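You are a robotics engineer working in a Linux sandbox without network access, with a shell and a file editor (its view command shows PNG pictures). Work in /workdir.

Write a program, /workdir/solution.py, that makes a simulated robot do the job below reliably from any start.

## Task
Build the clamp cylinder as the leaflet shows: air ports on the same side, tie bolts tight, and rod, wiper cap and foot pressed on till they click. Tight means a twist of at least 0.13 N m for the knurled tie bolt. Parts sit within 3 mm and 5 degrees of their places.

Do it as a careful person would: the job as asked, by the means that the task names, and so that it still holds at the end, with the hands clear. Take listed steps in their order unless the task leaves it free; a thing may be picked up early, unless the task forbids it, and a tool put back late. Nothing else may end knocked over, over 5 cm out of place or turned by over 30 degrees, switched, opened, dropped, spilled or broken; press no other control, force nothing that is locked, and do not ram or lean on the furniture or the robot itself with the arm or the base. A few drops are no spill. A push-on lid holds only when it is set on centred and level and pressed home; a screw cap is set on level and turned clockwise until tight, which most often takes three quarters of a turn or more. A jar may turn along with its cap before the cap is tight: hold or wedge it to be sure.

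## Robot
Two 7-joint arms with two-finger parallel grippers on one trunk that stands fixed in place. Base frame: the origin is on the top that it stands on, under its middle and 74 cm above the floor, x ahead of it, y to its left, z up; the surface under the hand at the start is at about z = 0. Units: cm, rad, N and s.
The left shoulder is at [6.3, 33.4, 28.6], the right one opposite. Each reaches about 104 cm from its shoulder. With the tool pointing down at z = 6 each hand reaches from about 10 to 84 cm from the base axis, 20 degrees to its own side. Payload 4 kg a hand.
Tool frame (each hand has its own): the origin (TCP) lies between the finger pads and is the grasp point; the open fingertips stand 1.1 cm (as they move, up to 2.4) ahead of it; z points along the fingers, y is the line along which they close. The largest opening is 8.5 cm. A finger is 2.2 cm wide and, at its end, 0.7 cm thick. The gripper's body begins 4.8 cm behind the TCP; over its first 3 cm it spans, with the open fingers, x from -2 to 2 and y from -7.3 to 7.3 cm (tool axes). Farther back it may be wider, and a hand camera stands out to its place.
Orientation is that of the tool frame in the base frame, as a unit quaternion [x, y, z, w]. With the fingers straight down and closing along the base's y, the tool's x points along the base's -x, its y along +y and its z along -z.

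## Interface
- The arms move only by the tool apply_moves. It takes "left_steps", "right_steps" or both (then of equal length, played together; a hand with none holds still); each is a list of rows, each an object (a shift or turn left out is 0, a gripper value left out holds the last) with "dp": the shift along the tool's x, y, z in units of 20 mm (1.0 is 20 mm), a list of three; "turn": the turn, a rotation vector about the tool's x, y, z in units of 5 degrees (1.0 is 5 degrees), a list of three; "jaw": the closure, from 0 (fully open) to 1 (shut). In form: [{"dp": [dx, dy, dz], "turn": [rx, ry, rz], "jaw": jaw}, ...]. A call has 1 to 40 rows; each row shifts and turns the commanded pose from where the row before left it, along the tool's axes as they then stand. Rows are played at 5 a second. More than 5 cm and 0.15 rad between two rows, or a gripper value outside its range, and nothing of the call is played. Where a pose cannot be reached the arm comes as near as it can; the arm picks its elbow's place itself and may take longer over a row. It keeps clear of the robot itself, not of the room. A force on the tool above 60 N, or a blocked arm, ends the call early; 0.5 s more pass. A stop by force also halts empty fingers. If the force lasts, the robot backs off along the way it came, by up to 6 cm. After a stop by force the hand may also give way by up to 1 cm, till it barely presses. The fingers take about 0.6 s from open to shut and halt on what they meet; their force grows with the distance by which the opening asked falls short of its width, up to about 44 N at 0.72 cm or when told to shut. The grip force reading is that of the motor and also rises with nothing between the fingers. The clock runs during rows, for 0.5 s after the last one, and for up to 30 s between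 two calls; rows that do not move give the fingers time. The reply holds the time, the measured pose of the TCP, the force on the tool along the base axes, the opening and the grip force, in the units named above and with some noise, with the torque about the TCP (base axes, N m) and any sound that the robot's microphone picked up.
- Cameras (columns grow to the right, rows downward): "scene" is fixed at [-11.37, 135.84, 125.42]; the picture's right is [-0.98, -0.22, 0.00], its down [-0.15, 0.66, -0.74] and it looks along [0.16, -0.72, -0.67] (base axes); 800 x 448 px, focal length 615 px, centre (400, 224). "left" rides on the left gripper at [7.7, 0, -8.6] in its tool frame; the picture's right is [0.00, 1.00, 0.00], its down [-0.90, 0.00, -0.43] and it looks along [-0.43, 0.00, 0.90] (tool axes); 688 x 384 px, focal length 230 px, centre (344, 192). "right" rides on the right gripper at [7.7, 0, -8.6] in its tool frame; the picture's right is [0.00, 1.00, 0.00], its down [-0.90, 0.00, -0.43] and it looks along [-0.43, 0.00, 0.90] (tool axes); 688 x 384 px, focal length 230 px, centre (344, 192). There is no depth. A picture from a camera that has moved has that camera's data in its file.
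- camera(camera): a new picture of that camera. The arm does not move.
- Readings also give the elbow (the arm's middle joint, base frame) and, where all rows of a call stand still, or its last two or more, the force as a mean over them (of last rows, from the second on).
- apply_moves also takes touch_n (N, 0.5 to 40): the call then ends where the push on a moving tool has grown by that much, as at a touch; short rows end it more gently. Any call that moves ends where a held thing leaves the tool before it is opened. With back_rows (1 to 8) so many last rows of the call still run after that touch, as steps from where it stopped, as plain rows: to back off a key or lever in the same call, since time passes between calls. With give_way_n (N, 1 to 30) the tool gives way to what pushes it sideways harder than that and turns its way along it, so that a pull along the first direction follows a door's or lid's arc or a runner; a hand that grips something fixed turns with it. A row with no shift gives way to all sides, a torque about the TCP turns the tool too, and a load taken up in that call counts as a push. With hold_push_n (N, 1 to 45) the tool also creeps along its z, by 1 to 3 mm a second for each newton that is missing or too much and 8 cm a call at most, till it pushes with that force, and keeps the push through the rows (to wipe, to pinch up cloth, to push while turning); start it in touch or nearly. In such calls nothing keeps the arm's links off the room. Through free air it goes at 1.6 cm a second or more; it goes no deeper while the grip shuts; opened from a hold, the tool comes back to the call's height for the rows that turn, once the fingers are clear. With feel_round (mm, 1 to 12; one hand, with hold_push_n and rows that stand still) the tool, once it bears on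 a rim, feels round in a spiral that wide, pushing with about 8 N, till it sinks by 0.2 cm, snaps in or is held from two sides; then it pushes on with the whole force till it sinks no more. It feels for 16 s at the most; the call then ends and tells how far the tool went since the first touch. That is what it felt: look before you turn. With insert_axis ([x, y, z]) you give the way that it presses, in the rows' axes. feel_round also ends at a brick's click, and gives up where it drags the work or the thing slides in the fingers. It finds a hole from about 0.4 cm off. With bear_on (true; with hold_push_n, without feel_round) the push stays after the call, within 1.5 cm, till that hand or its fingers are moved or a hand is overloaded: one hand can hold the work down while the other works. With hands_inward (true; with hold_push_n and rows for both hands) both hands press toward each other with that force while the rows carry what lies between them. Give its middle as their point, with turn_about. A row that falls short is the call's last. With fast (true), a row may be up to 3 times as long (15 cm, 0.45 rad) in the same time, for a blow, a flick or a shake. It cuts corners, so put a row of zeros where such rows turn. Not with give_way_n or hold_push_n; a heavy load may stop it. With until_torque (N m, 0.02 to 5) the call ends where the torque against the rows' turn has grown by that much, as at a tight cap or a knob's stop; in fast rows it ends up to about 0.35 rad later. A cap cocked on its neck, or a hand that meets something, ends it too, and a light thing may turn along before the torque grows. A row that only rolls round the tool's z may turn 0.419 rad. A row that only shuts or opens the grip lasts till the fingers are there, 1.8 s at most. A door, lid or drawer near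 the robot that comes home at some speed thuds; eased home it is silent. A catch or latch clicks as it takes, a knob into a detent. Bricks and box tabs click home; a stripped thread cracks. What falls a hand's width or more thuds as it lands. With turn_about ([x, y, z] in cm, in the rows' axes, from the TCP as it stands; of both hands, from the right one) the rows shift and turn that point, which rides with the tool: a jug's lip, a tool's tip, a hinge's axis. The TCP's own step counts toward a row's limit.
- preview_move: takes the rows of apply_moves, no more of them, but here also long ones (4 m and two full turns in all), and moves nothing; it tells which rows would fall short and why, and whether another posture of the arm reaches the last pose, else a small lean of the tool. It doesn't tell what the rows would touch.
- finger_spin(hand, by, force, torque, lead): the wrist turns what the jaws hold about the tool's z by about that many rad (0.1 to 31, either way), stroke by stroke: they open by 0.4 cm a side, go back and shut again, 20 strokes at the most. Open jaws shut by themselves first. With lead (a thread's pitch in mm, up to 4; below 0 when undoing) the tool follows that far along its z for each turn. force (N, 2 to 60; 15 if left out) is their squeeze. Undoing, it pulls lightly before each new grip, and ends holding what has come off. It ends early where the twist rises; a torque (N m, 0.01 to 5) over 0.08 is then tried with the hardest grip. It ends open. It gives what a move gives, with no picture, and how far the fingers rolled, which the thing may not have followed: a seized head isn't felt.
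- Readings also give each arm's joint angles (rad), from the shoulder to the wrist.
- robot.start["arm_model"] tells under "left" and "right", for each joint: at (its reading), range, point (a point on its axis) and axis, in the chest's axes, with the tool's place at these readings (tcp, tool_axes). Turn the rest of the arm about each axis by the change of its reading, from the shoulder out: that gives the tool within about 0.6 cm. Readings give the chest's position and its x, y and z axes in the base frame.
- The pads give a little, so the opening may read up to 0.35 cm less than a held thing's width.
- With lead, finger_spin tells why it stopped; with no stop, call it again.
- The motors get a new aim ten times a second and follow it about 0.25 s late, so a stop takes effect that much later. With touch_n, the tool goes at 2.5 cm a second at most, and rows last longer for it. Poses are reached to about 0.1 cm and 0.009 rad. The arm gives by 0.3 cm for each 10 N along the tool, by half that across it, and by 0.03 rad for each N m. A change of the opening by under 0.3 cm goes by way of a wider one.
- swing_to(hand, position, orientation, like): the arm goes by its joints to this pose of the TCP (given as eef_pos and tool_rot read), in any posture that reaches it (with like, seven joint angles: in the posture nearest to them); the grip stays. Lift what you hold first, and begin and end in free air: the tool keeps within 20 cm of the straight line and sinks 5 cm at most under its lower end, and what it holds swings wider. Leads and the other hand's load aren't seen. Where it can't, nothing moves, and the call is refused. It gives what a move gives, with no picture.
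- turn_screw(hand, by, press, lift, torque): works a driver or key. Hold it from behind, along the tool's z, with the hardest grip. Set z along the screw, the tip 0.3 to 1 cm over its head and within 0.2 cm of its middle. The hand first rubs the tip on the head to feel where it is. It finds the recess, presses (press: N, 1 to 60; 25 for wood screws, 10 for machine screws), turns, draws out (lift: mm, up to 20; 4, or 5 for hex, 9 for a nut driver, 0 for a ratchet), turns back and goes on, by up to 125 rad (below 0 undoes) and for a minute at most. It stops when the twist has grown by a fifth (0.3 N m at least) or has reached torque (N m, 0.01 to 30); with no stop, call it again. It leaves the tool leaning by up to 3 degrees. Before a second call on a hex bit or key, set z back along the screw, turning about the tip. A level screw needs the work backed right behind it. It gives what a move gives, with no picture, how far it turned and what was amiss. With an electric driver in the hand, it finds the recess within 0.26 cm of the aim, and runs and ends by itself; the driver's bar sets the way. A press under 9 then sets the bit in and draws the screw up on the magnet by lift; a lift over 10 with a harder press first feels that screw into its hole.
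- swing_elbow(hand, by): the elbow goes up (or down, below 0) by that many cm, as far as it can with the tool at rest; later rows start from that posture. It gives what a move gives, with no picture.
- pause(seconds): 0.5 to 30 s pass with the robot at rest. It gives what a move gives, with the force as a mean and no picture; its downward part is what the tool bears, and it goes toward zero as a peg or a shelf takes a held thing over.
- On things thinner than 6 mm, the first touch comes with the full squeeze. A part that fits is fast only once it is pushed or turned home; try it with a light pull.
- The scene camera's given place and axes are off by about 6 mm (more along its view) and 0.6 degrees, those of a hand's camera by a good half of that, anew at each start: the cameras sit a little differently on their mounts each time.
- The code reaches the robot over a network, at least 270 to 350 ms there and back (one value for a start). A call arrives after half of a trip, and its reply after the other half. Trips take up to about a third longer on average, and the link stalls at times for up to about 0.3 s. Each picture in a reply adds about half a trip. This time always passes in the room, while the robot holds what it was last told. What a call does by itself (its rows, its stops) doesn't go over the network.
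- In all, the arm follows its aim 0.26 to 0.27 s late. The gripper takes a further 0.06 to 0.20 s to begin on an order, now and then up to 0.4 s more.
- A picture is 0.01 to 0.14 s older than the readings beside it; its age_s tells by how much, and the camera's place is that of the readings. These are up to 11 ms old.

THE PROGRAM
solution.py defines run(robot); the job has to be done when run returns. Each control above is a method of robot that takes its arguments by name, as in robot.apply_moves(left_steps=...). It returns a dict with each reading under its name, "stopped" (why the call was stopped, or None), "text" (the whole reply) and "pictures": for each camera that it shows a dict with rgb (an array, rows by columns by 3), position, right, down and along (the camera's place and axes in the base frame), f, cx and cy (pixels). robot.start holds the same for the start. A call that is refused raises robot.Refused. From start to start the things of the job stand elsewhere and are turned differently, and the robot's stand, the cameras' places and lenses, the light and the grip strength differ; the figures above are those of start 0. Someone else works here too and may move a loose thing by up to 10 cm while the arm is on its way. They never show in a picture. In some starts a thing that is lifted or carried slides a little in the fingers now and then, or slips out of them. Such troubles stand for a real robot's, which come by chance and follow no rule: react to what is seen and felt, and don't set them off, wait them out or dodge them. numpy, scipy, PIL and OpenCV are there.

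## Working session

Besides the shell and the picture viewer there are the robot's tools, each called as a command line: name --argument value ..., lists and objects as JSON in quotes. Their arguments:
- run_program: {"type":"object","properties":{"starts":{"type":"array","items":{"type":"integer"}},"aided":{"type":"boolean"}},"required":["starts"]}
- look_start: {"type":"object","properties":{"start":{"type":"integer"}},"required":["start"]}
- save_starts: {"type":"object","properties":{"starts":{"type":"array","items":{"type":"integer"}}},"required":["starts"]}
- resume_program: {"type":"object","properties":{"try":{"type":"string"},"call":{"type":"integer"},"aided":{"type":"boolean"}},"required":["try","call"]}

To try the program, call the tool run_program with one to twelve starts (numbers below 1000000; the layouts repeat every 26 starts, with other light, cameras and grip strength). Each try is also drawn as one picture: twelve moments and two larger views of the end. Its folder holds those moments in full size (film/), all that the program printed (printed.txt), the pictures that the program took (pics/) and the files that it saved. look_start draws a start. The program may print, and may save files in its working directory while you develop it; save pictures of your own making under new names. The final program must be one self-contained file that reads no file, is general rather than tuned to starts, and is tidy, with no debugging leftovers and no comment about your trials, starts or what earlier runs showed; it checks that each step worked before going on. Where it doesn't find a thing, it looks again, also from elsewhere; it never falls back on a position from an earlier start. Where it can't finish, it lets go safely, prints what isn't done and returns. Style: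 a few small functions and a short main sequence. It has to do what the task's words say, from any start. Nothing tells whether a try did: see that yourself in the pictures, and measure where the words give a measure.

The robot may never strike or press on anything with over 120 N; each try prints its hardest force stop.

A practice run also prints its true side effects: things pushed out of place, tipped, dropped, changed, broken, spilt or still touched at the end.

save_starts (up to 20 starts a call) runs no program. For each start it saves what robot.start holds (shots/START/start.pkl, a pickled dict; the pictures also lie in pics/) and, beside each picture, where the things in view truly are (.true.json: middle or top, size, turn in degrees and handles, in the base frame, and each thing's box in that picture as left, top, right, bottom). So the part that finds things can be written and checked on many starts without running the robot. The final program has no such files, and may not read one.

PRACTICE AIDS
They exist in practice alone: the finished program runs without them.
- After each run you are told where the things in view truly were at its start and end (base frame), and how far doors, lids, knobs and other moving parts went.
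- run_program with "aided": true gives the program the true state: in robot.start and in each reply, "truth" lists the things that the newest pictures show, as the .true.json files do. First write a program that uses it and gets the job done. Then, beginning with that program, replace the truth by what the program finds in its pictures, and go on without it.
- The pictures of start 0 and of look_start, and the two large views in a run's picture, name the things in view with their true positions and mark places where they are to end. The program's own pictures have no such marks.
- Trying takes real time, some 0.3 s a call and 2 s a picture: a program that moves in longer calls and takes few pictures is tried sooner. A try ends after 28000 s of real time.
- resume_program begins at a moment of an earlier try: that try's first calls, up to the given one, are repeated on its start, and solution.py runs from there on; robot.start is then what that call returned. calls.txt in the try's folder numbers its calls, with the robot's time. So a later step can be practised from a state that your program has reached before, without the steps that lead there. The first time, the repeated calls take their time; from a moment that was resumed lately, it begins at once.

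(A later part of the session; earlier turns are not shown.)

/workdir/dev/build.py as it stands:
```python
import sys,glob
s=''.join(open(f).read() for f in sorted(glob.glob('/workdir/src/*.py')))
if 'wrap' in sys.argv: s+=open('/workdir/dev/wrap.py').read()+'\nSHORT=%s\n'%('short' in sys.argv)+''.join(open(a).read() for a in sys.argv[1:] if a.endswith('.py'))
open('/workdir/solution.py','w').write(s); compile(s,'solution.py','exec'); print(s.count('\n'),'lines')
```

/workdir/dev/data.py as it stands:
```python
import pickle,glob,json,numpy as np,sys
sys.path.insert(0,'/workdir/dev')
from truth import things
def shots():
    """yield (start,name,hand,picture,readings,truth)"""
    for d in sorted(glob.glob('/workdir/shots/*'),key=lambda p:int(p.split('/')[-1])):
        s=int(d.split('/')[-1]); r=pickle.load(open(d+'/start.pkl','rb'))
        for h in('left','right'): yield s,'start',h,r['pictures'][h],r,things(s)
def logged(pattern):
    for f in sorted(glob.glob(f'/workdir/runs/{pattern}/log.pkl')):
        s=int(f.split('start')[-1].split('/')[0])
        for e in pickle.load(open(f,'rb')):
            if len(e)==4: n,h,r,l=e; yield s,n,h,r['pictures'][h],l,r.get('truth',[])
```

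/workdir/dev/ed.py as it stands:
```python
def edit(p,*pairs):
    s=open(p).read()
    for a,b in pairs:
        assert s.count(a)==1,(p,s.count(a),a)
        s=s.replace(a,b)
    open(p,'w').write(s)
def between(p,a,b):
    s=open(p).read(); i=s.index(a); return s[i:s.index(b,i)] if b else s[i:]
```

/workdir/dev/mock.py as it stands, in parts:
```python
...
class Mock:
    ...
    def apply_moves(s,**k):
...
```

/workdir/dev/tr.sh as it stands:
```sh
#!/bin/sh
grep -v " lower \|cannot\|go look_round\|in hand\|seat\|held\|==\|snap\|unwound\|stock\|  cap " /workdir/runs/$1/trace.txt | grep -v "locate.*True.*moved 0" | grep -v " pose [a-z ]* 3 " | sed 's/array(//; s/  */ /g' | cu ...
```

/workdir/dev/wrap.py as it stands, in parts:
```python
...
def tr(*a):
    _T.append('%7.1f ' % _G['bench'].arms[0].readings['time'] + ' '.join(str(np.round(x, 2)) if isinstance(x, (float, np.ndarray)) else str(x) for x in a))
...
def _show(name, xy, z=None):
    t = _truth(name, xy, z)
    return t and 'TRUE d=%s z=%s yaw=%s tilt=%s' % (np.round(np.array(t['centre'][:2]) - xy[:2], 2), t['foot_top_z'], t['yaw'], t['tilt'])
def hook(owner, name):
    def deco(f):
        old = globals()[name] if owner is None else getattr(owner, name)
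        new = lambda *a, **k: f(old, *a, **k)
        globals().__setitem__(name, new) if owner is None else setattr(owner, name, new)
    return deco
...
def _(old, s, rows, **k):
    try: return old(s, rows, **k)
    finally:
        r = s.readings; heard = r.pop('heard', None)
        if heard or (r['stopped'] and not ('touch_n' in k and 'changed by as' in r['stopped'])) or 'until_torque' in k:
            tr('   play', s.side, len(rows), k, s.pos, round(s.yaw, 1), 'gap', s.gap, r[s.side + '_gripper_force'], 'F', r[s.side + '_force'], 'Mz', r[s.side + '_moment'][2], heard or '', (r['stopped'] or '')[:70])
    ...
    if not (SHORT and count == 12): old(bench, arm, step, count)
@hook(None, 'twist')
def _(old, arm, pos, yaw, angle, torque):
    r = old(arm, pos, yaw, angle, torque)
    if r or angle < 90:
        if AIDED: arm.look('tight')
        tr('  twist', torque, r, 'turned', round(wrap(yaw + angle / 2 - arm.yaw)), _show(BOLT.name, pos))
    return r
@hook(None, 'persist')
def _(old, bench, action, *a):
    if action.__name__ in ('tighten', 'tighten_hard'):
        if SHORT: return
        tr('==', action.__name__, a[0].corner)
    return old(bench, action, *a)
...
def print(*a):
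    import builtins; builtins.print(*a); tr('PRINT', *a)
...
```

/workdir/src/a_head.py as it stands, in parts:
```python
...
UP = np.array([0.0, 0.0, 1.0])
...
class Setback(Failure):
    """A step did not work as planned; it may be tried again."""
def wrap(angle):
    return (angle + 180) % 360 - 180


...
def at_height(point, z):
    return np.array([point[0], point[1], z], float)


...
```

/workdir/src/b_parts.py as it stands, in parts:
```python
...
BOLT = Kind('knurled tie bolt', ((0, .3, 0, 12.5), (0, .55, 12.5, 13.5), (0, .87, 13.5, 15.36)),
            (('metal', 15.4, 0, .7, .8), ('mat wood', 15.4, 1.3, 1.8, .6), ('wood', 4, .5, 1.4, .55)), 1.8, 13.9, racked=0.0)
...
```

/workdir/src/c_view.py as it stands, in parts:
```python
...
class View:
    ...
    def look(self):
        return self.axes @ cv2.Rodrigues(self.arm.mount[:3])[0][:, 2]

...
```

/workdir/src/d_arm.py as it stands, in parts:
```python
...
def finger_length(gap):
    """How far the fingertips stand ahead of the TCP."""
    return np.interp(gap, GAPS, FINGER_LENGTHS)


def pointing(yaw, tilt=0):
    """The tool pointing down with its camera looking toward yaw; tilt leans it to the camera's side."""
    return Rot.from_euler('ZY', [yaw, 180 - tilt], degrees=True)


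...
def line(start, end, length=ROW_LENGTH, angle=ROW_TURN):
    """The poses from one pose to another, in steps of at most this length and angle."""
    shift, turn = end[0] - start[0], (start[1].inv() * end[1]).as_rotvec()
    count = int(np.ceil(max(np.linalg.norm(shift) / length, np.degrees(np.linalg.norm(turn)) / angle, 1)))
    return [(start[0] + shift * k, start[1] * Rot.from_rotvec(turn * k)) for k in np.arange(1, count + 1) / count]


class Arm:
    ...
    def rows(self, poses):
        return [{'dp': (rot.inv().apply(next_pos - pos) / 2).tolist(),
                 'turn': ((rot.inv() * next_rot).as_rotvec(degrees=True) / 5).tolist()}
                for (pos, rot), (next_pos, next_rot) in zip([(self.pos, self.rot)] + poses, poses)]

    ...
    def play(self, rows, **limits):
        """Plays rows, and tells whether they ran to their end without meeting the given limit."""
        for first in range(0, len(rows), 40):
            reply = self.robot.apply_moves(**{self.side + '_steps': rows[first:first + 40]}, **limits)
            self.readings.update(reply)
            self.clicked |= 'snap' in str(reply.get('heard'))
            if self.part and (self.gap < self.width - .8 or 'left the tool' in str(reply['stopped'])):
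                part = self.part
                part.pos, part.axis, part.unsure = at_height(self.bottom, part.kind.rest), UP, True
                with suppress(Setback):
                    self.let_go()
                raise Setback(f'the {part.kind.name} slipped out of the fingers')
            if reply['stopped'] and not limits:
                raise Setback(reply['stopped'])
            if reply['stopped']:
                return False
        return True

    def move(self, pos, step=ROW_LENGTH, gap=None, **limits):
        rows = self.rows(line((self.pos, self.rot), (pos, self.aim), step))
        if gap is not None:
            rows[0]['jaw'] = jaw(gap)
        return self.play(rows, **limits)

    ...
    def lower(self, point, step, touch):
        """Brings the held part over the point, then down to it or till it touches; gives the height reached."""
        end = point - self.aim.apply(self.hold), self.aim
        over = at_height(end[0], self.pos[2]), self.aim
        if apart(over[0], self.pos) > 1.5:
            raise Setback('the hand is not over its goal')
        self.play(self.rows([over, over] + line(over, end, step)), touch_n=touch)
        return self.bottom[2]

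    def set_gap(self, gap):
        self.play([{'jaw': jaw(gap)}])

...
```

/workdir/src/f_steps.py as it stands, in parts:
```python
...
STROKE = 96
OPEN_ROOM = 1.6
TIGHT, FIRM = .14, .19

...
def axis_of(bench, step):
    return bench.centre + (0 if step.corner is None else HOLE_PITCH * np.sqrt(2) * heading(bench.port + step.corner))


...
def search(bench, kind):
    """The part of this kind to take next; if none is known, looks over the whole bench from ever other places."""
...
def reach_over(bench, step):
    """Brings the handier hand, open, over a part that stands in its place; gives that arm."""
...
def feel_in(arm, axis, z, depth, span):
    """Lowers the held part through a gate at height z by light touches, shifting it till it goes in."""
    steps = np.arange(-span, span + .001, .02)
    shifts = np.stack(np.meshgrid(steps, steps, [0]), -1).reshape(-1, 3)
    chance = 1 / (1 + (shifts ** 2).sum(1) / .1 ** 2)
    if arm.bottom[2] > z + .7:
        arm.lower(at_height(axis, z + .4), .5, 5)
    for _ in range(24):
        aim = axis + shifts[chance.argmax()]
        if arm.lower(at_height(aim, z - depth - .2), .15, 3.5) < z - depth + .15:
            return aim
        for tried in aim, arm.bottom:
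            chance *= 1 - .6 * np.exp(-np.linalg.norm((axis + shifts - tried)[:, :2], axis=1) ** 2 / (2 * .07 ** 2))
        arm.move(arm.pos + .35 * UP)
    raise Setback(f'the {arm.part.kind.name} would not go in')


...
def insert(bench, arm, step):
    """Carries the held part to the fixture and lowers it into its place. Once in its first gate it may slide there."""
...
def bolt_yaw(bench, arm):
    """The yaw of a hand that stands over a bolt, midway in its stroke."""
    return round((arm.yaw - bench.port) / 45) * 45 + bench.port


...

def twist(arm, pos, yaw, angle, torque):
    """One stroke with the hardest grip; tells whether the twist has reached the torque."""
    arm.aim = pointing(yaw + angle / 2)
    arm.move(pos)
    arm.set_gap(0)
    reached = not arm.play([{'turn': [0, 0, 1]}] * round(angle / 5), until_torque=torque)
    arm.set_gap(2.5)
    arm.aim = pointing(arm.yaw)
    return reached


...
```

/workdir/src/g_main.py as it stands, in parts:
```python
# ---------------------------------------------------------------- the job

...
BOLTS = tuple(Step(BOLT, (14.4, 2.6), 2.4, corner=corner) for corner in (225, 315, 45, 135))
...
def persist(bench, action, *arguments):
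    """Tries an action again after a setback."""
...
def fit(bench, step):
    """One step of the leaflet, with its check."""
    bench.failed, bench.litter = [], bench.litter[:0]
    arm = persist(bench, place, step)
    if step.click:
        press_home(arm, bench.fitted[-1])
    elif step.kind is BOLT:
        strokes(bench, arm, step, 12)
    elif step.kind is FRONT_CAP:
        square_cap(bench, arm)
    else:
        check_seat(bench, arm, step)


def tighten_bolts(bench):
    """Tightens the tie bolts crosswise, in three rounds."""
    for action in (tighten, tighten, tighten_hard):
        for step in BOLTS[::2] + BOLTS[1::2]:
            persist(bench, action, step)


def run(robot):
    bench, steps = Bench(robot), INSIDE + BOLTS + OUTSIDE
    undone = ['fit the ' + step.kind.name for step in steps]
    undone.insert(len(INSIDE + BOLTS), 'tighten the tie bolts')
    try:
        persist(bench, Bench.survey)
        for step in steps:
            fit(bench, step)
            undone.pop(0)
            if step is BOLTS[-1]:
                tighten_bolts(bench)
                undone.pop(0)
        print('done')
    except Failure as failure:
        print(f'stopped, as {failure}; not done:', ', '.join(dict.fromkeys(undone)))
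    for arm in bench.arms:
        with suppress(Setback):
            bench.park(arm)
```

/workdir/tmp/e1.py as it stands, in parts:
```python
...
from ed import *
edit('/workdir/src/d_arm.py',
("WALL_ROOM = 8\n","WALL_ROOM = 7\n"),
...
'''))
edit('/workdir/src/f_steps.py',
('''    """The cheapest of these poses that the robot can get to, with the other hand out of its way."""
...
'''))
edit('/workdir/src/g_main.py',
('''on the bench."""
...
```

```bash
cd /workdir && for r in 016_start16 016_start27 015_start16 014_start16; do echo "--- $r"; grep -i "twist\|until_torque\|spin\|probe" runs/$r/trace.txt | cut -c1-190 | tail -12; done; cat runs/021_start26/printed.txt | cut -c1-420; cat dev/slip.py
```

```text
--- 016_start16
 1520.6    play right 8 {'until_torque': 0.24} [28.3  -7.28 18.71] -64.9 gap 1.77 26.7 F [-0.8, -0.2, -2.5] Mz 0.07  
 1521.9   twist 0.24 False turned 40 TRUE d=[-0.06  0.05] z=[1.8, 17.2] yaw=-102.0 tilt=0
 1537.3   spin 0.13 the twist at the wrist rose to the torque asked for 0.23 TRUE d=[-0.06  0.05] z=[1.8, 17.2] yaw=-102.0 tilt=0
 1554.0   spin 0.16 the twist at the wrist rose to the torque asked for 0.23 TRUE d=[-0.06  0.05] z=[1.8, 17.2] yaw=-102.0 tilt=0
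 1571.1   spin 0.2 the twist at the wrist rose to the torque asked for 0.23 TRUE d=[-0.06  0.05] z=[1.8, 17.2] yaw=-102.0 tilt=0
 1585.6    play right 19 {'until_torque': 0.16} [ 33.81 -12.73  18.85] -4.4 gap 1.76 26.4 F [-0.3, 0.0, 0.0] Mz -0.14  stopped in row 3 (right hand): the torque grew by the amount asked; th
 1586.9   twist 0.16 True turned 7 TRUE d=[-5.55 -0.04] z=[1.8, 17.2] yaw=-13.0 tilt=0
 1593.8    play right 8 {'until_torque': 0.24} [ 33.78 -12.76  18.8 ] -64.8 gap 1.8 26.6 F [0.5, -0.7, -0.2] Mz 0.13  
 1595.1   twist 0.24 False turned 40 TRUE d=[-5.55 -0.04] z=[1.8, 17.2] yaw=-14.0 tilt=0
 1609.2   spin 0.13 the twist at the wrist rose to the torque asked for 0.02 TRUE d=[-5.55 -0.04] z=[1.8, 17.2] yaw=-14.0 tilt=0
 1624.1   spin 0.16 the twist at the wrist rose to the torque asked for 0.02 TRUE d=[-5.55 -0.04] z=[1.8, 17.2] yaw=-14.0 tilt=0
 1634.5   spin 0.2 None 0.4 TRUE d=[-5.55 -0.04] z=[1.8, 17.2] yaw=-14.0 tilt=0
--- 016_start27
 1451.1    play right 8 {'until_torque': 0.24} [28.24  7.72 18.7 ] -64.6 gap 1.79 23.1 F [0.2, -0.3, -0.2] Mz 0.15  
 1452.5   twist 0.24 False turned 40 TRUE d=[-0.05  0.05] z=[1.8, 17.2] yaw=-70.0 tilt=0
 1466.1   spin 0.13 the twist at the wrist rose to the torque asked for 0.02 TRUE d=[-0.05  0.05] z=[1.8, 17.2] yaw=-67.0 tilt=0
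 1480.9   spin 0.16 the twist at the wrist rose to the torque asked for 0.02 TRUE d=[-0.05  0.05] z=[1.8, 17.2] yaw=-68.0 tilt=0
 1490.0   spin 0.2 None 0.4 TRUE d=[-0.05  0.05] z=[1.8, 17.2] yaw=-69.0 tilt=0
 1506.0    play right 19 {'until_torque': 0.16} [33.68  2.22 18.78] -14.1 gap 1.75 23.0 F [-1.3, -0.4, -0.9] Mz -0.08  stopped in row 4 (right hand): the torque grew by the amount asked; th
 1507.4   twist 0.16 True turned 17 TRUE d=[ 0.05 -0.05] z=[1.8, 17.2] yaw=-159.0 tilt=0
 1514.0    play right 8 {'until_torque': 0.24} [33.76  2.25 18.7 ] -64.7 gap 1.82 23.0 F [-1.7, 0.4, 0.4] Mz 0.13  
 1515.5   twist 0.24 False turned 40 TRUE d=[ 0.05 -0.05] z=[1.8, 17.2] yaw=-161.0 tilt=0
 1529.2   spin 0.13 the twist at the wrist rose to the torque asked for 0.02 TRUE d=[ 0.05 -0.05] z=[1.8, 17.2] yaw=-159.0 tilt=0
 1538.2   spin 0.16 None 0.4 TRUE d=[ 0.05 -0.05] z=[1.8, 17.2] yaw=-162.0 tilt=0
 1548.6   spin 0.2 None 0.4 TRUE d=[ 0.05 -0.05] z=[1.8, 17.2] yaw=-163.0 tilt=0
--- 015_start16
 1294.1    play right 20 {'until_torque': 0.16} [28.16 -7.14 18.73] 87.0 gap 1.79 26.7 F [-2.0, -1.7, 0.5] Mz 0.04  
 1305.6    play right 20 {'until_torque': 0.16} [28.22 -7.27 18.73] 87.2 gap 1.76 26.9 F [-0.3, 0.0, 0.1] Mz 0.12  
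 1313.7    play right 20 {'until_torque': 0.16} [28.12 -7.25 18.78] -190.2 gap 1.79 26.7 F [-1.1, 2.1, -0.2] Mz -0.08  stopped in row 4 (right hand): the torque grew by the amount asked; th
 1330.5    play right 20 {'until_torque': 0.16} [ 33.78 -12.78  18.63] 87.2 gap 1.75 27.1 F [2.9, 1.6, 0.3] Mz 0.01  
 1341.3    play right 20 {'until_torque': 0.16} [ 33.79 -12.7   18.64] 86.7 gap 1.76 26.8 F [1.9, -0.8, -0.2] Mz 0.04  
 1352.3    play right 20 {'until_torque': 0.16} [ 33.8  -12.87  18.73] 87.2 gap 1.79 26.8 F [3.0, -0.9, 1.8] Mz -0.01  
 1363.7    play right 20 {'until_torque': 0.16} [ 33.88 -12.78  18.83] 86.9 gap 1.8 27.4 F [-1.2, 1.6, -0.3] Mz 0.05  
 1377.0    play right 20 {'until_torque': 0.16} [ 33.72 -12.65  18.57] -265.2 gap 1.74 27.1 F [1.1, -0.2, -0.1] Mz -0.07  stopped in row 19 (right hand): the torque grew by the amount asked;
 1393.7    play right 20 {'until_torque': 0.16} [33.79 -7.28 18.8 ] -105.1 gap 1.75 27.3 F [-0.3, -0.3, -0.2] Mz -0.09  stopped in row 5 (right hand): the torque grew by the amount asked; th
 1410.7    play right 20 {'until_torque': 0.16} [ 28.21 -12.87  18.66] -141.6 gap 1.76 26.5 F [0.4, -2.6, -0.4] Mz 0.03  stopped in row 12 (right hand): the torque grew by the amount asked; 
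 1427.8    play right 20 {'until_torque': 0.16} [28.36 -7.25 18.69] -14.9 gap 1.76 26.8 F [1.0, 2.0, 0.2] Mz -0.07  stopped in row 5 (right hand): the torque grew by the amount asked; th
 1444.4    play right 20 {'until_torque': 0.16} [ 33.87 -12.74  18.7 ] -28.6 gap 1.74 27.1 F [-0.1, 1.1, 0.0] Mz -0.04  stopped in row 8 (right hand): the torque grew by the amount asked; th
--- 014_start16
air 0.03 ['-', '-', '-', '-', '-', '-']
air 0.05 ['-', '-', '-', '-', '-', '-']
air 0.07 ['-', '-', '-', '-', '-', '-']
air 0.09 ['-', '-', '-', '-', '-', '-']
grip 0.7 1.79 21.6
[(np.float64(-0.02), 2.0), (np.float64(-0.01), 2.2), (np.float64(-0.01), 4.5), (np.float64(0.0), 7.1), (np.float64(0.0), 9.0), (np.float64(0.0), 9.9), (np.float64(-0.01), 12.2), (np.float64(-0.01), 14.8), (np.float64(0.09), 14.8), (np.float64(0.23), 13.8), (np.float64(0.34), 14.5), (np.float64(0.39), 14.1)]
creep [14.0, 13.3, 12.8]
grip 0 1.73 21.7
[(np.float64(0.0), 2.5), (np.float64(0.0), 4.3), (np.float64(0.02), 6.8), (np.float64(0.02), 8.6), (np.float64(0.03), 10.8), (np.float64(0.03), 13.1), (np.float64(0.04), 15.3), (np.float64(0.11), 16.1), (np.float64(0.16), 16.9), (np.float64(0.2), 16.4), (np.float64(0.35), 16.2), (np.float64(0.37), 16.5)]
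creep [17.0, 17.7, 16.3]
[(10, 'stop', np.float64(0.06), 0.1), (13, 'stop', np.float64(0.0), 0.9), (16, 'stop', np.float64(0.04), 0.8), (19, 'slip', np.float64(0.46), 14.5)]

# ---- artificial drops
_KEYS = %KEYS%
@hook(None, 'find_pose')
def _(old, views, kind, room, *g):
    others = [o for o in _G['bench'].loose + _G['bench'].fitted if not o.unsure]
    t = _time.process_time(); p = old(views, kind, room, *g); _LOG[-1]['found'] = p and (kind.name, p.pos, p.axis); _LOG[-1]['nviews'] = len(views)
    _LOG[-1]['others'] = [(o.kind.name, o.pos) for o in others]; _LOG[-1]['room'] = np.packbits(room > 0); _LOG[-1]['sought'] = kind.name
    if p:
        c = p.at(kind.height / 2); T = _truth(kind.name, c)
        tr('  pose', kind.name, len(views), c, 'tilt', round(np.degrees(np.arccos(p.axis[2])), 1), 'az', round(bearing(p.axis)), 'TRUE', T and (np.array(T['centre']) - c, T['tilt']), 'cpu', round(_time.process_time() - t))
    else: tr('  pose', kind.name, len(views), None)
    return p
@hook(None, 'go_to')
def _(old, bench, poses):
    import sys
    p = old(bench, poses); who = sys._getframe(2).f_code.co_name
    if who != 'approach': tr('   go', who, p.arm.side, round(p.yaw), round(p.tilt), p.goal, 'cost', round(p.cost, 1), p.opening or '')
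    return p

def _inject(arm, late):
    start = arm.robot.start
    plan = min(_KEYS.items(), key=lambda kv: np.abs(np.array(kv[0]) - (start['left_eef_pos'] + start['right_eef_pos'])).sum())[1]
    name = next((n for n in plan if globals()[n.rstrip('!^')] is arm.part.kind), None)
    if name and name.endswith('^') == late:
        plan.remove(name); rng = np.random.default_rng(int(arm.readings['time'] * 10)); v = [*rng.normal(0, .15, 2).tolist(), 0]
        if name.endswith('!'): arm.aim = pointing(arm.yaw, arm.tilt - 45); arm.move(arm.pos)
        tr('INJECT', name, arm.bottom)
        arm.play([{'dp': v}, {'jaw': jaw(arm.width + .5), 'dp': v}, {} if late else {'dp': v}, {} if late else {'dp': v}, {'jaw': 1}, {}, {}, {}, {}])
@hook(None, 'pick_up')
def _(old, bench, part, step):
    arm = old(bench, part, step); _inject(arm, False); return arm
@hook(Bench, 'travel')
def _(old, s, arm, *a):
    import sys
    old(s, arm, *a)
    if sys._getframe(2).f_code.co_name == 'insert': _inject(arm, True)
```

```bash
cd /workdir && for f in runs/01[4-9]*/trace.txt runs/02*/trace.txt; do python3 - $f <<'EOF'
import sys,re
L=open(sys.argv[1]).read().split('\n')
for i,l in enumerate(L):
    if 'PRINT' in l and 'slipped' in l and not any('INJECT' in x for x in L[max(0,i-4):i]):
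        print(sys.argv[1][5:-10]); 
        for x in L[i-3:i+1]: print('   ',re.sub(' +',' ',x)[:135])
EOF
done
```

```text
014_start9
     350.2 == yellow buffer 
     352.1 locate yellow buffer left -140 31 True [14.1 38.99 0. ] moved 0.7 TRUE d=[0. 0.01] z=[0.0, 1.0] yaw=-54.0 tilt=0
     360.5 play left 3 {} [16.09 40.7 4.65] -139.9 gap 0.0 26.4 F [-0.4, 0.6, 1.1] Mz -0.02 stopped in row 3 (left hand): the held thing le
     360.5 PRINT the yellow buffer slipped out of the fingers
014_start9
     352.1 locate yellow buffer left -140 31 True [14.1 38.99 0. ] moved 0.7 TRUE d=[0. 0.01] z=[0.0, 1.0] yaw=-54.0 tilt=0
     360.5 play left 3 {} [16.09 40.7 4.65] -139.9 gap 0.0 26.4 F [-0.4, 0.6, 1.1] Mz -0.02 stopped in row 3 (left hand): the held thing le
     360.5 PRINT the yellow buffer slipped out of the fingers
     360.5 PRINT not done: the yellow buffer slipped out of the fingers
015_start22
     422.8 after TRUE d=[0.11 0.09] z=[7.3, 8.3] yaw=-171.0 tilt=0 
     422.8 == cylinder barrel 
     431.9 locate cylinder barrel left -180 0 True [26.09 11.39 0. ] moved 0.4 TRUE d=[0.01 0.01] z=[0.0, 10.0] yaw=-127.0 tilt=0
     441.1 PRINT the cylinder barrel slipped out of the fingers
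016_start26
     610.8 locate knurled tie bolt right -120 0 True [ 37.02 -15.48 0. ] moved 0.3 TRUE d=[-0.02 -0.02] z=[0.0, 15.4] yaw=-90.0 tilt=0
     618.7 held right gap 1.79 0.1 hold [-0.02 0. 16.32]
     621.7 TRAVEL FAILED right [33.77 12.75 32.22] 584.98 0 at [ 36.88 -15.53 22.3 ] -120 [0.536, 0.208, 0.03, 1.918, -0.005, 1.016, 0.545]
     621.7 PRINT the knurled tie bolt slipped out of the fingers
019_start12
     349.5 held left gap 4.87 32.1 hold [ 0.8 -0. 2.24]
     358.1 play left 1 {} [35.4 48.87 13.94] -130.2 gap 5.87 0.0 F [0.8, 0.6, -0.1] Mz 0.02 thud 
     358.1 TRAVEL FAILED left [46.68 40.52 4.34] 230 10.0 at [35.4 48.87 13.94] -130 [-0.361, 0.414, 0.248, 1.974, -0.178, 0.946, -0.154]
     358.1 PRINT the piston plate slipped out of the fingers
019_start12
     1238.1 go look_round left 60 25 [12.97 -9.83 29.91] cost 6.5
     1238.1 pose knurled tie bolt 6 [ 31.86 -10.5 7.68] tilt 1.4 az 160 TRUE (array([0.04, 0. , 0.02]), 1) cpu 12
     1267.5 locate knurled tie bolt right -100 0 True [ 31.66 -10.43 0. ] moved 0.4 TRUE d=[ 0.24 -0.07] z=[0.0, 15.4] yaw=33.0 tilt=1
     1276.0 PRINT the knurled tie bolt slipped out of the fingers
020_start2
     1536.7 pose cylinder barrel 6 [ 50.34 -37.26 2.85] tilt 89.1 az -85 TRUE (array([-0.04, -0.04, -0.05]), 90) cpu 13
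     1554.4 go stand_up right 95 0 [ 50.34 -37.26 3.91] cost 24.3 
     1570.6 TRAVEL FAILED right [ 50.13 -37.23 5.88] 255 0.95 at [ 50.34 -37.15 8.99] -265 [0.031, 0.599, 0.187, 1.82, -0.154, 0.74, -1.251
     1570.6 PRINT the cylinder barrel slipped out of the fingers
020_start7
     958.3 go look_round left 90 0 [29.97 36.8 11.7 ] cost 4.7 
     958.3 pose piston plate 6 [40.22 33.48 0.45] tilt 1.3 az 68 TRUE (array([-0.02, 0.02, -0.05]), 0) cpu 11
     976.8 locate piston plate left -180 0 True [40.21 33.51 0. ] moved 0.0 TRUE d=[-0.01 -0.01] z=[0.0, 0.8] yaw=-140.0 tilt=0
     987.5 PRINT the piston plate slipped out of the fingers
020_start7
     1047.7 go look_round left 268 0 [30.19 29.15 11.67] cost 5.4 
     1047.7 pose piston plate 6 [40.14 32.13 0.45] tilt 1.1 az 28 TRUE (array([-0.04, -0.03, -0.05]), 0) cpu 9
     1065.9 locate piston plate left -180 0 True [40.13 32.12 0. ] moved 0.0 TRUE d=[-0.03 -0.02] z=[0.0, 0.8] yaw=-137.0 tilt=0
     1076.8 PRINT the piston plate slipped out of the fingers
020_start7
     1308.8 held left gap 5.64 28.9 hold [-0.02 -0. 10.49]
     1313.9 play left 1 {} [35.37 14.98 22.26] -209.8 gap 6.68 0.1 F [0.6, -0.4, 0.1] Mz -0.02 thud 
     1313.9 TRAVEL FAILED left [31.02 -0. 32.69] 510.06 0 at [35.37 14.98 22.26] -210 [0.429, 0.194, -0.138, 1.939, 0.03, 1.014, -0.061]
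     1313.9 PRINT the cylinder barrel slipped out of the fingers
022_start114
     940.6 locate knurled tie bolt right -120 0 True [ 37. -25.06 0. ] moved 0.2 None
     949.8 held right gap 1.78 1.1 hold [ 0.06 -0. 16.32]
     952.9 TRAVEL FAILED right [28.21 7.21 32.22] 224.96 0 at [ 36.9 -25.28 22.45] -120 [0.403, 0.124, 0.187, 2.018, -0.031, 1.002, 0.84]
     952.9 PRINT the knurled tie bolt slipped out of the fingers
022_start117
     961.3 held right gap 1.78 26.7 hold [ 0.02 -0. 16.36]
     968.7 play right 1 {} [23.31 2.31 34.87] -134.8 gap 2.88 0.1 F [0.3, -0.4, 0.4] Mz 0.02 thud 
     968.7 TRAVEL FAILED right [23.24 2.24 32.26] 225.01 0 at [23.31 2.31 34.87] -135 [1.026, 0.199, -0.11, 1.503, 0.024, 1.442, -0.349]
     968.7 PRINT the knurled tie bolt slipped out of the fingers
```

```bash
cd /workdir && cp -r src old/src_023 && python3 - <<'EOF'
import sys; sys.path.insert(0,'dev')
from ed import *
edit('src/d_arm.py',
("""            reply = self.robot.apply_moves(**{self.side + '_steps': rows[first:first + 40]}, **limits)
""","""            try:
                reply = self.robot.apply_moves(**{self.side + '_steps': rows[first:first + 40]}, **limits)
            except self.robot.Refused as refusal:
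                raise Setback(f'a move was refused ({refusal})') from refusal
"""),
("""        self.play(self.rows([over, over] + line(over, end, step)), touch_n=touch)
""","""        self.play(self.rows(line((self.pos, self.rot), over) + [over] + line(over, end, step)), touch_n=touch)
"""))
old=between('src/f_steps.py','def twist(','# ---------------------------------------------------------------- the job') if 0 else between('src/f_steps.py','def twist(',None)
edit('src/f_steps.py',
("TIGHT, FIRM = .14, .19","SNUG, TIGHT, FIRM = .12, .14, .19"),
("        if arm.lower(at_height(aim, z - depth - .2), .15, 3.5) < z - depth + .15:\n",
 "        if arm.lower(at_height(aim, z - depth - .2), .15, 3.5) < z - depth + .15 or arm.clicked:\n"),
(old,'''def twist(arm, pos, yaw, angle, torque, count):
    """Strokes with the hardest grip till the twist reaches the torque; tells how far they went, infinite if in vain."""
    for done in range(count):
        arm.aim = pointing(yaw + angle / 2)
        arm.move(pos)
        arm.set_gap(0)
        reached = not arm.play([{'turn': [0, 0, 1]}] * round(angle / 5), until_torque=torque)
        arm.set_gap(2.5)
        if reached:
            return done * angle + wrap(yaw + angle / 2 - arm.yaw)
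    return np.inf


def tighten(bench, step, hard):
    """Turns a bolt snug, or by short strokes with a deeper grip tight and a little more; tells how far it gave."""
    arm = reach_over(bench, step)
    yaw, pos = bolt_yaw(bench, arm), at_height(axis_of(bench, step), 16.3 + finger_length(BOLT.width))
    if not arm.move(pos, .5, touch_n=6):
        raise Setback('the fingers met something at a tie bolt')
    given = twist(arm, pos, yaw, STROKE, SNUG, 10)
    if hard and given < np.inf:
        arm.aim = pointing(yaw)
        arm.move(pos)
        given += twist(arm, pos - .8 * UP, yaw, 40, TIGHT, 6)
        twist(arm, pos - .8 * UP, yaw, 40, FIRM, 2)
    if given == np.inf:
        raise Setback('a tie bolt does not get tight')
    return given


'''))
edit('src/g_main.py',
(between('src/g_main.py','def tighten_bolts','def run('),'''def tighten_bolts(bench):
    """Tightens the tie bolts crosswise, round by round, till none of them gives any more."""
    for hard in (False, False, True, True, True, True):
        given = [persist(bench, tighten, step, hard) for step in BOLTS[::2] + BOLTS[1::2]]
        if hard and max(given) < 20:
            return


'''))
EOF
grep -n "clicked" src/*.py
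```

```text
src/d_arm.py:52:        self.aim, self.clicked = self.rot, False
src/d_arm.py:146:            self.clicked |= 'snap' in str(reply.get('heard'))
src/f_steps.py:395:        if arm.lower(at_height(aim, z - depth - .2), .15, 3.5) < z - depth + .15 or arm.clicked:
src/f_steps.py:439:        if arm.clicked:
src/g_main.py:43:    arm.clicked = False
```

```bash
cd /workdir && python3 - <<'EOF'
import sys; sys.path.insert(0,'dev')
from ed import *
edit('src/g_main.py',("    arm.clicked = False\n",""),
("""    bench.failed, bench.litter = [], bench.litter[:0]
""","""    bench.failed, bench.litter = [], bench.litter[:0]
    for arm in bench.arms:
        arm.clicked = False
"""))
edit('dev/wrap.py',
(between('dev/wrap.py',"@hook(None, 'twist')","@hook(None, 'persist')"),'''@hook(None, 'twist')
def _(old, arm, pos, yaw, angle, torque, count):
    r = old(arm, pos, yaw, angle, torque, count)
    if AIDED: arm.look('tight')
    tr('  twist', torque, 'turned', round(r, 0), _show(BOLT.name, pos) if AIDED else '')
    return r
'''),
("tr('==', action.__name__, a[0].corner)","tr('==', action.__name__, a[0].corner, a[1])"),
(" or 'until_torque' in k:"," and 'until_torque' not in k:"))
EOF
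python3 dev/build.py wrap && cat dev/mock.py | head -50
```

```text
1818 lines
"""kinematic mock to check planning on all layouts"""
exec(open('/workdir/dev/off.py').read())
import time
class Mock:
    class Refused(Exception): pass
    def __init__(s,n):
        s.start=pickle.load(open(f'/workdir/shots/{n}/start.pkl','rb')); s.r=dict(s.start); s.t=0; s.bad=[]
    def swing_elbow(s,**k): return dict(s.r)
    def swing_to(s,hand,position,orientation,like): s.r[hand+'_eef_pos']=position; s.r[hand+'_tool_rot']=orientation; s.r[hand+'_joint angles']=like; return dict(s.r,stopped=None)
    def preview_move(s,**k): return {'text':'ok'}
    def apply_moves(s,**k):
        h='left' if 'left_steps' in k else 'right'; arm=[a for a in s.bench.arms if a.side==h][0]
        p=np.array(s.r[h+'_eef_pos']); R=Rot.from_quat(s.r[h+'_tool_rot']); st=None
        for row in k[h+'_steps']:
            dp=np.array(row.get('dp',[0,0,0]))*2; tu=np.radians(np.array(row.get('turn',[0,0,0]))*5)
            assert np.linalg.norm(dp)<=5 and (np.linalg.norm(tu)<=.15 or np.abs(tu[:2]).max()==0 and abs(tu[2])<=.419),(dp,tu)
            p=p+R.apply(dp); R=R*Rot.from_rotvec(tu); s.t+=.2
            if not 24.3<np.linalg.norm(arm.wrist(p,R))<72: s.bad.append((h,p.round(),round(np.linalg.norm(arm.wrist(p,R)))))
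            if 'jaw' in row:
                g=np.interp(row['jaw'],JAWS[::-1],GAPS[::-1])
                near=[q for q in s.bench.loose if q is arm.part or apart(q.pos,p)<1.5 and p[2]<q.pos[2]+q.kind.height+2.5]
                s.r[h+'_finger_gap']=max([g]+[q.kind.width for q in near])
        s.t+=.85
        s.r[h+'_eef_pos']=p; s.r[h+'_tool_rot']=R.as_quat(); s.r['heard']='snap'; s.r['time']=s.t
        yaw=bearing(R.apply([0,1,0]))-90; q=list(s.r[h+'_joint angles']); q[4]=0; q[6]=-arm.outward*np.radians(arm.winding(p,yaw)); s.r[h+'_joint angles']=q
        s.r[h+'_elbow']=arm.skeleton(p,R)[-1]; q[2]=0; s.low=min(getattr(s,'low',99),arm.leeway(s.r[h+'_elbow']))
        return dict(s.r,stopped='torque' if 'until_torque' in k or k.get('touch_n')==5 and row['dp'][2]<0 else None)
def fake_survey(b,n):
    T=things(n); F=fixture_truth(n); b.centre=F; b.port=180.; [setattr(a,'edges',(F[1]-65,F[1]+65,72)) for a in b.arms]
    K={k.name:k for k in KIT}
    for t in T:
        if t['name'] in K and K[t['name']] not in(BOLT,ROD):
            k=K[t['name']]; b.loose.append(Part(k,at_height(t['centre'],k.rest),t['yaw']-90))
    P=F+[6,-13.5,0]
    b.loose+=[Part(ROD,P+[0,-6.8,2.6])]+[Part(BOLT,P+[0,-12-4.8*i,0]) for i in range(4)]
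    for k in b.missing(): b.loose.append(Part(k,F+[-5,-30-7*len(b.missing()),0]))
    b.inside=b.bare=b.open_mat=b.rack_middle=np.ones(GRID.shape[:2],bool)
    X,Y=GRID[...,0],GRID[...,1]
    cl=((X>47)&(abs(Y-F[1]-5)<21))|(Y<F[1]-68)|(X<-10); rows=np.arange(len(GRID))[:,None]
    depth=(rows-np.maximum.accumulate(rows*~cl))*CELL
    b.clutter=cell_posts(cl,np.minimum(2+2.5*depth,27)); b.rack=cell_posts((abs(X-P[0])<3)&(Y<P[1]+4)&(Y>P[1]-30),4.)
if __name__=='__main__':
  _pick,_ins=pick_up,insert
  for n in map(int,sys.argv[1:]):
    m=Mock(n); out=[]
    def sv(b): m.bench=b; fake_survey(b,n)
    Bench.survey=sv; Arm.look=lambda s:None; locate=lambda *a:True; height_error=lambda *a:0; pin_down=lambda v,p:setattr(p,'port',180)
    def pick_up(b,part,step):
        a=_pick(b,part,step); g=grip_pose(part,a.yaw,a.tilt); c=crowding(np.vstack([b.posts(but=part),ROBOT_POSTS]),part.kind.width+1.6,g,a.rot)
        out.append(part.kind.name.split()[-1][:4]+':'+a.side[0].upper()+('/%d'%a.tilt if a.tilt>3 else '')+('(%.1f)'%c if c>1 else '')); return a
```

run_program --starts '[26,27]' --aided true

```text
start 26: the program ran to its end; ended at 2405 s after 1182 calls; force stops 0; side effects: none; picture: runs/024_start26/film.png
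truly, at the start (base frame, cm): yellow buffer middle [28.1, 36.6, 0.5], turned -99.0 degrees; yellow buffer middle [18.2, 10.2, 0.5], turned 116.0 degrees; piston middle [37.0, -3.5, 4.8], turned -90.0 degrees; blue piston seal middle [29.8, 45.4, 0.4], turned 100.0 degrees; black guide ring middle [13.5, 16.8, 0.4], turned 90.0 degrees; piston plate middle [20.6, 39.9, 0.4], turned 115.0 degrees; cylinder barrel middle [32.8, 28.5, 5.0], turned 105.0 degrees; front end cap middle [48.5, 40.8, 2.0], turned -128.0 degrees; bronze bush middle [41.4, 11.3, 1.6], turned 48.0 degrees; dust boot middle [25.0, -21.7, 1.0], turned 146.0 degrees; piston rod middle [37.0, -10.3, 10.2], turned -90.0 degrees; red wiper cap middle [29.7, -7.7, 1.0], turned -17.0 degrees; clamp foot middle [2.5, -15.5, 1.4], turned -13.0 degrees; knurled tie bolt middle [37.0, -15.5, 7.7], turned -90.0 degrees; knurled tie bolt middle [37.0, -20.3, 7.7], turned -90.0 degrees; knurled tie bolt middle [37.0, -25.1, 7.7], turned -90.0 degrees
truly, at the end (base frame, cm): cylinder barrel middle [31.0, 10.0, 7.6], turned 42.0 degrees; front end cap middle [30.4, 10.0, 14.1], turned -90.0 degrees; dust boot middle [31.0, 10.0, 18.3], turned 127.0 degrees; piston rod middle [31.0, 10.0, 13.1], turned -80.0 degrees; red wiper cap middle [31.0, 10.0, 16.4], turned -19.0 degrees; clamp foot middle [31.0, 10.0, 20.9], turned -12.0 degrees; knurled tie bolt middle [33.8, 12.8, 9.5], turned -135.0 degrees; knurled tie bolt middle [28.2, 12.8, 9.5], turned -70.0 degrees; knurled tie bolt middle [28.2, 7.2, 9.5], turned -118.0 degrees; knurled tie bolt middle [33.8, 7.2, 9.5], turned 9.0 degrees; leaflet middle [56.8, 1.0, 13.3], turned -97.0 degrees
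the piston slipped out of the fingers
the piston plate slipped out of the fingers
the cylinder barrel slipped out of the fingers
done

start 27: the program ran to its end; ended at 1604 s after 786 calls; force stops 0; side effects: none; picture: runs/024_start27/film.png
truly, at the start (base frame, cm): yellow buffer middle [28.7, -8.4, 0.5], turned -166.0 degrees; yellow buffer middle [52.4, 41.6, 0.5], turned -96.0 degrees; piston middle [37.0, -8.5, 4.8], turned -90.0 degrees; blue piston seal middle [20.7, 7.4, 0.4], turned 82.0 degrees; black guide ring middle [32.4, 46.9, 0.4], turned 25.0 degrees; piston plate middle [11.9, 25.1, 0.4], turned -82.0 degrees; cylinder barrel middle [39.2, 27.3, 5.0], turned -38.0 degrees; bronze bush middle [17.5, -14.9, 1.6], turned -7.0 degrees; dust boot middle [45.4, -26.1, 1.0], turned -176.0 degrees; piston rod middle [37.0, -15.3, 10.2], turned -90.0 degrees; red wiper cap middle [21.3, -25.9, 1.0], turned -110.0 degrees; clamp foot middle [17.0, -2.5, 1.4], turned 120.0 degrees; knurled tie bolt middle [37.0, -20.5, 7.7], turned -90.0 degrees; knurled tie bolt middle [37.0, -25.3, 7.7], turned -90.0 degrees; knurled tie bolt middle [37.0, -30.1, 7.7], turned -90.0 degrees; knurled tie bolt middle [37.0, -34.9, 7.7], turned -90.0 degrees
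truly, at the end (base frame, cm): cylinder barrel middle [31.1, 4.9, 7.6], turned -45.0 degrees; front end cap middle [30.4, 5.0, 14.1], turned -91.0 degrees; bronze bush middle [31.1, 5.0, 15.3], turned -1.0 degrees; dust boot middle [31.1, 5.0, 18.3], turned -166.0 degrees; piston rod middle [31.0, 5.0, 13.1], turned -50.0 degrees; red wiper cap middle [31.0, 5.0, 16.4], turned -119.0 degrees; clamp foot middle [31.0, 5.0, 20.9], turned 120.0 degrees; knurled tie bolt middle [33.8, 7.8, 9.5], turned -132.0 degrees; knurled tie bolt middle [28.2, 7.8, 9.5], turned -72.0 degrees; knurled tie bolt middle [28.2, 2.2, 9.5], turned -117.0 degrees; knurled tie bolt middle [33.8, 2.2, 9.5], turned -163.0 degrees
done
```

```bash
cd /workdir; for r in 024_start26 024_start27; do echo "--- $r"; python3 - runs/$r/trace.txt <<'EOF'
import sys,re
out=''
for l in open(sys.argv[1]):
    if '== tighten' in l: out+='\n'+' '.join(l.split()[3:])+': '
    m=re.search(r'twist ([\d.]+) turned (\S+).*yaw=(\S+) tilt',l)
    if m: out+='%s>%s(y%s) '%m.groups()
print(out.replace('.0',''))
EOF
done; dev/tr.sh 024_start26 130 | grep -v "twist" | head -40
```

```text
--- 024_start26

225 False: 0.12>255(y-135) 
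45 False: 0.12>204(y-87) 
315 False: 0.12>269(y-62) 
135 False: 0.12>228(y24) 
225 False: 0.12>1(y-134) 
45 False: 0.12>14(y-100) 
315 False: 0.12>6(y-60) 
135 False: 0.12>6(y21) 
225 True: 0.12>17(y-134) 0.14>12(y-134) 0.19>53(y-135) 
45 True: 0.12>11(y-107) 0.14>9(y-110) 0.19>37(y-113) 
315 True: 0.12>7(y-61) 0.14>10(y-67) 0.19>15(y-70) 
135 True: 0.12>4(y16) 0.14>1(y14) 0.19>26(y10) 
225 True: 0.12>1(y-134) 0.14>8(y-134) 0.19>inf(y-136) 
45 True: 0.12>2(y-113) 0.14>10(y-113) 0.19>inf(y-118) 
315 True: 0.12>1(y-70) 0.14>11(y-70) 0.19>16(y-70) 
135 True: 0.12>6(y11) 0.14>2(y10) 0.19>27(y9) 
--- 024_start27

225 False: 0.12>293(y-133) 
45 False: 0.12>212(y-94) 
315 False: 0.12>254(y-63) 
135 False: 0.12>247(y-148) 
225 False: 0.12>1(y-133) 
45 False: 0.12>11(y-105) 
315 False: 0.12>2(y-59) 
135 False: 0.12>11(y-153) 
225 True: 0.12>2(y-132) 0.14>5(y-132) 0.19>9(y-132) 
45 True: 0.12>6(y-105) 0.14>9(y-112) 0.19>17(y-117) 
315 True: 0.12>8(y-61) 0.14>9(y-66) 0.19>inf(y-72) 
135 True: 0.12>3(y-151) 0.14>6(y-153) 0.19>inf(y-163) 
 272.9 play left 1 {} [30.55 9.86 10.2 ] -210.0 gap 3.48 0.0 F [0.6, -0.4, -0.2] Mz 0.02 thud 
 272.9 TRAVEL FAILED left [30.97 10.02 10.41] 510.02 0 at [30.55 9.86 10.2 ] -210 [0.777, 0.398, 0.035, 2.159, -0.026, 0.583, -0.2
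 272.9 PRINT the piston slipped out of the fingers
 783.9 play left 1 {} [31.27 9.99 10.98] -239.8 gap 5.97 0.1 F [0.4, 0.1, -0.4] Mz 0.01 thud 
 783.9 TRAVEL FAILED left [31.04 9.94 10.55] 480.02 0 at [31.27 9.99 10.98] -240 [0.497, 0.412, -0.298, 2.124, 0.185, 0.632, 0.124
 783.9 PRINT the piston plate slipped out of the fingers
 999.2 PRINT the cylinder barrel slipped out of the fingers
 2396.4 PRINT done
```

```bash
cd /workdir && cat dev/off.py | head -70; sed -n '/== piston plate/,/== piston rod/p' runs/024_start26/trace.txt | sed 's/  */ /g' | cut -c1-130 | head -30
```

```text
"""offline helpers: exec the src files, fake arms"""
import sys,glob,pickle,numpy as np; sys.path.insert(0,'/workdir/dev')
np.set_printoptions(suppress=True,precision=2,linewidth=170)
from data import *
for _f in sorted(glob.glob('/workdir/src/*.py')): exec(compile(open(_f).read(),_f,'exec'))
NOM=np.r_[Rot.from_matrix(np.array([[0,1,0],[-.9023,0,-.4311],[-.4311,0,.9023]]).T).as_rotvec(),7.7,0,-8.6]
class FA:
    def __init__(s,h): s.side=h; s.mount=NOM.copy()
def mkview(arms,h,p,l):
    a=arms[h]; a.pos=np.array(l[h+'_eef_pos']); a.rot=Rot.from_quat(l[h+'_tool_rot']); a.gap=l[h+'_finger_gap']; return View(a,p)
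def load(run):
    arms={h:FA(h) for h in('left','right')}
    return arms,[(n,mkview(arms,h,p,l),T) for s,n,h,p,l,T in logged(run)]
def draw_on(view,outlines,size=3.2,px=260,centre=None):
    o=np.vstack(outlines); c=o[:,0].mean(0) if centre is None else centre
    u=view.project(c); w=size*view.focal/np.linalg.norm(c-view.eye); k=2*w/px
    im=cv2.warpAffine(view.rgb,np.float32([[k,0,u[0]-w],[0,k,u[1]-w]]),(px,px),flags=cv2.WARP_INVERSE_MAP|cv2.INTER_CUBIC).clip(0,255).astype(np.uint8)[...,::-1].copy()
    for j,o in enumerate(outlines):
        for q in (view.project(o[:,0])-u+w)/k: cv2.circle(im,(int(round(q[0])),int(round(q[1]))),1,((255,0,255),(0,0,255),(255,255,0))[j%3],-1)
    return im
def sheet(ims,n,path):
    ims=list(ims)
    while len(ims)%n: ims.append(ims[0]*0)
    cv2.imwrite(path,np.vstack([np.hstack(ims[i:i+n]) for i in range(0,len(ims),n)]))
def fixture_truth(s): return np.array([*[t['centre'][:2] for t in things(s) if t['name']=='piston'][0],0])+[-6,13.5,0]
def load2(run):
    """views of a wrapped run: list of (entry, view), and the log dict"""
    d=pickle.load(open(f'/workdir/runs/{run}/log2.pkl','rb')); arms={h:FA(h) for h in('left','right')}
    for h in arms: arms[h].mount=d['mounts'][h]
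    files=[f for f in sorted(glob.glob(f'/workdir/runs/{run}/pics/*.png'),key=lambda f:int(f.split('/')[-1].split('_')[0])) if not f.split('/')[-1].startswith('000')]
    assert len(files)==len(d['log']),(len(files),len(d['log']))
    class Lazy(dict):
        def __missing__(e,k):
            a=arms[e['side']]; a.pos=e['pos']; a.rot=Rot.from_quat(e['quat']); e['view']=View(a,dict(e['pic'],rgb=cv2.imread(e['file'])[...,::-1])); return e['view']
    return [Lazy(e,file=f) for e,f in zip(d['log'],files)],d
K={k.name:k for k in KIT}
def pose_case(L,i):
    """the arguments of the find_pose call logged at entry i"""
    e=L[i]; n=e['nviews']
    return [L[j]['view'] for j in range(i-n+1,i+1)],K[e['sought']],np.r_[np.unpackbits(e['room']),np.zeros(20000)][:GRID[...,0].size].reshape(GRID.shape[:2])>0,[Part(K[a],b) for a,b in e['others']]
def ev_image(v,im): return np.dstack([np.clip(-im,0,1)*160,v.rgb.mean(2)*.45,np.clip(im,0,1)*255]).astype(np.uint8)[:FINGER_ROW]
def offline_bench(L,d):
    b=Bench.__new__(Bench); b.loose,b.fitted,b.doubted,b.holes,b.failed=[],[],[],[],[]; b.centre,b.port=d['centre'],d['port']; b.clutter=b.litter=b.rack=np.zeros((0,4)); b.arms=[]
    b.take_stock([e['view'] for e in L[:next(i for i,e in enumerate(L) if e['tag']!='look_from')] if e['pos'][2]>25]); return b
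def pose_report(L,d,i,cache={}):
    import time; t=time.time()
    V,k,room,oth=pose_case(L,i)
    if id(d) not in cache: cache[id(d)]=offline_bench(L,d)
    b=cache[id(d)]; b.loose=[o for o in oth if apart(o.pos,b.centre)>4.5]; b.fitted=[replace(o,port=b.port) for o in oth if apart(o.pos,b.centre)<=4.5]
    old=L[i]['found']; g=[Part(k,old[1],axis=old[2])] if old and len(V)==6 else []
    p=b.find_fallen(V,k,room)
    T=[t for j in range(i-L[i]['nviews']+1,i+1) for t in L[j]['truth'] if t['name']==k.name]
    if not p or not T: print(i,k.name,len(V),p and p.pos,'old',old and old[1]); return
    c=p.at(k.height/2); T=min(T,key=lambda t:np.linalg.norm(t['centre']-c)); e=np.linalg.norm(np.array(T['centre'])-c)
    eo=old and np.linalg.norm(np.array(T['centre'])-old[1]-old[2]*k.height/2)
    print(i,k.name[-8:],len(V),'err %.2f'%e,'old',eo and round(eo,2),'tilt',np.degrees(np.arccos(p.axis[2])).round(),T['tilt'],'t',round(time.time()-t),flush=True)
def state_at(L,d,nfit,gone=()):
    b=offline_bench(L,d)
    for st in (INSIDE+BOLTS+OUTSIDE)[:nfit]:
        b.loose.remove(min([p for p in b.loose if p.kind is st.kind],key=lambda p:apart(p.pos,b.centre))); b.fitted.append(Part(st.kind,at_height(axis_of(b,st),st.seat),b.port))
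    return b
 727.2 == piston plate 
 738.3 locate piston plate left -140 18 True [20.69 40. 0. ] moved 0.1 TRUE d=[-0.09 -0.1 ] z=[0.0, 0.8] yaw=115.0 tilt=0
 746.8 held left gap 4.85 21.7 hold [0.8 0. 2.32]
 763.2 lower -0.6 -> 0.22 aim [-11.69 -12.36] at [-11.68 -12.36] F [0.1, 0.1, 0.1] STOP
 770.2 locate piston plate left -250 1 True [19.29 -2.41 0. ] moved 0.1 TRUE d=[0.01 0.01] z=[0.0, 0.8] yaw=8.0 tilt=0
 779.1 held left gap 4.82 21.5 hold [-0.08 0. 2.25]
 783.9 play left 1 {} [31.27 9.99 10.98] -239.8 gap 5.97 0.1 F [0.4, 0.1, -0.4] Mz 0.01 thud 
 783.9 TRAVEL FAILED left [31.04 9.94 10.55] 480.02 0 at [31.27 9.99 10.98] -240 [0.497, 0.412, -0.298, 2.124, 0.185, 0.632, 0.124
 783.9 PRINT the piston plate slipped out of the fingers
 864.9 locate piston plate left 50 0 True [24.82 1.38 0. ] moved 0.2 TRUE d=[-0.22 -0.18] z=[-0.1, 1.7] yaw=13.0 tilt=10
 873.8 held left gap 4.88 21.4 hold [-0.02 -0. 2.22]
 877.3 in hand -255 z 8.26 err 0 TRUE d=[ 0.04 -0.28] z=[8.2, 10.0] yaw=67.0 tilt=10
 879.7 lower 7.2 -> 7.14 aim [0. 0.] at [0.02 0.03] F [0.8, 0.5, -0.5] 
 882.4 lower 6.1 -> 6.3 aim [0. 0.] at [-0.08 0.03] F [-0.7, 0.3, -0.6] 
 884.2 lower 5.7 -> 6.05 aim [0. 0.] at [ 0.08 -0.05] F [0.0, 1.4, 0.0] STOP
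 886.8 seat -255 z 6.0 err 0 TRUE d=[ 0.1 -0.2] z=[5.7, 8.1] yaw=67.0 tilt=14
 886.8 == piston rod 
```

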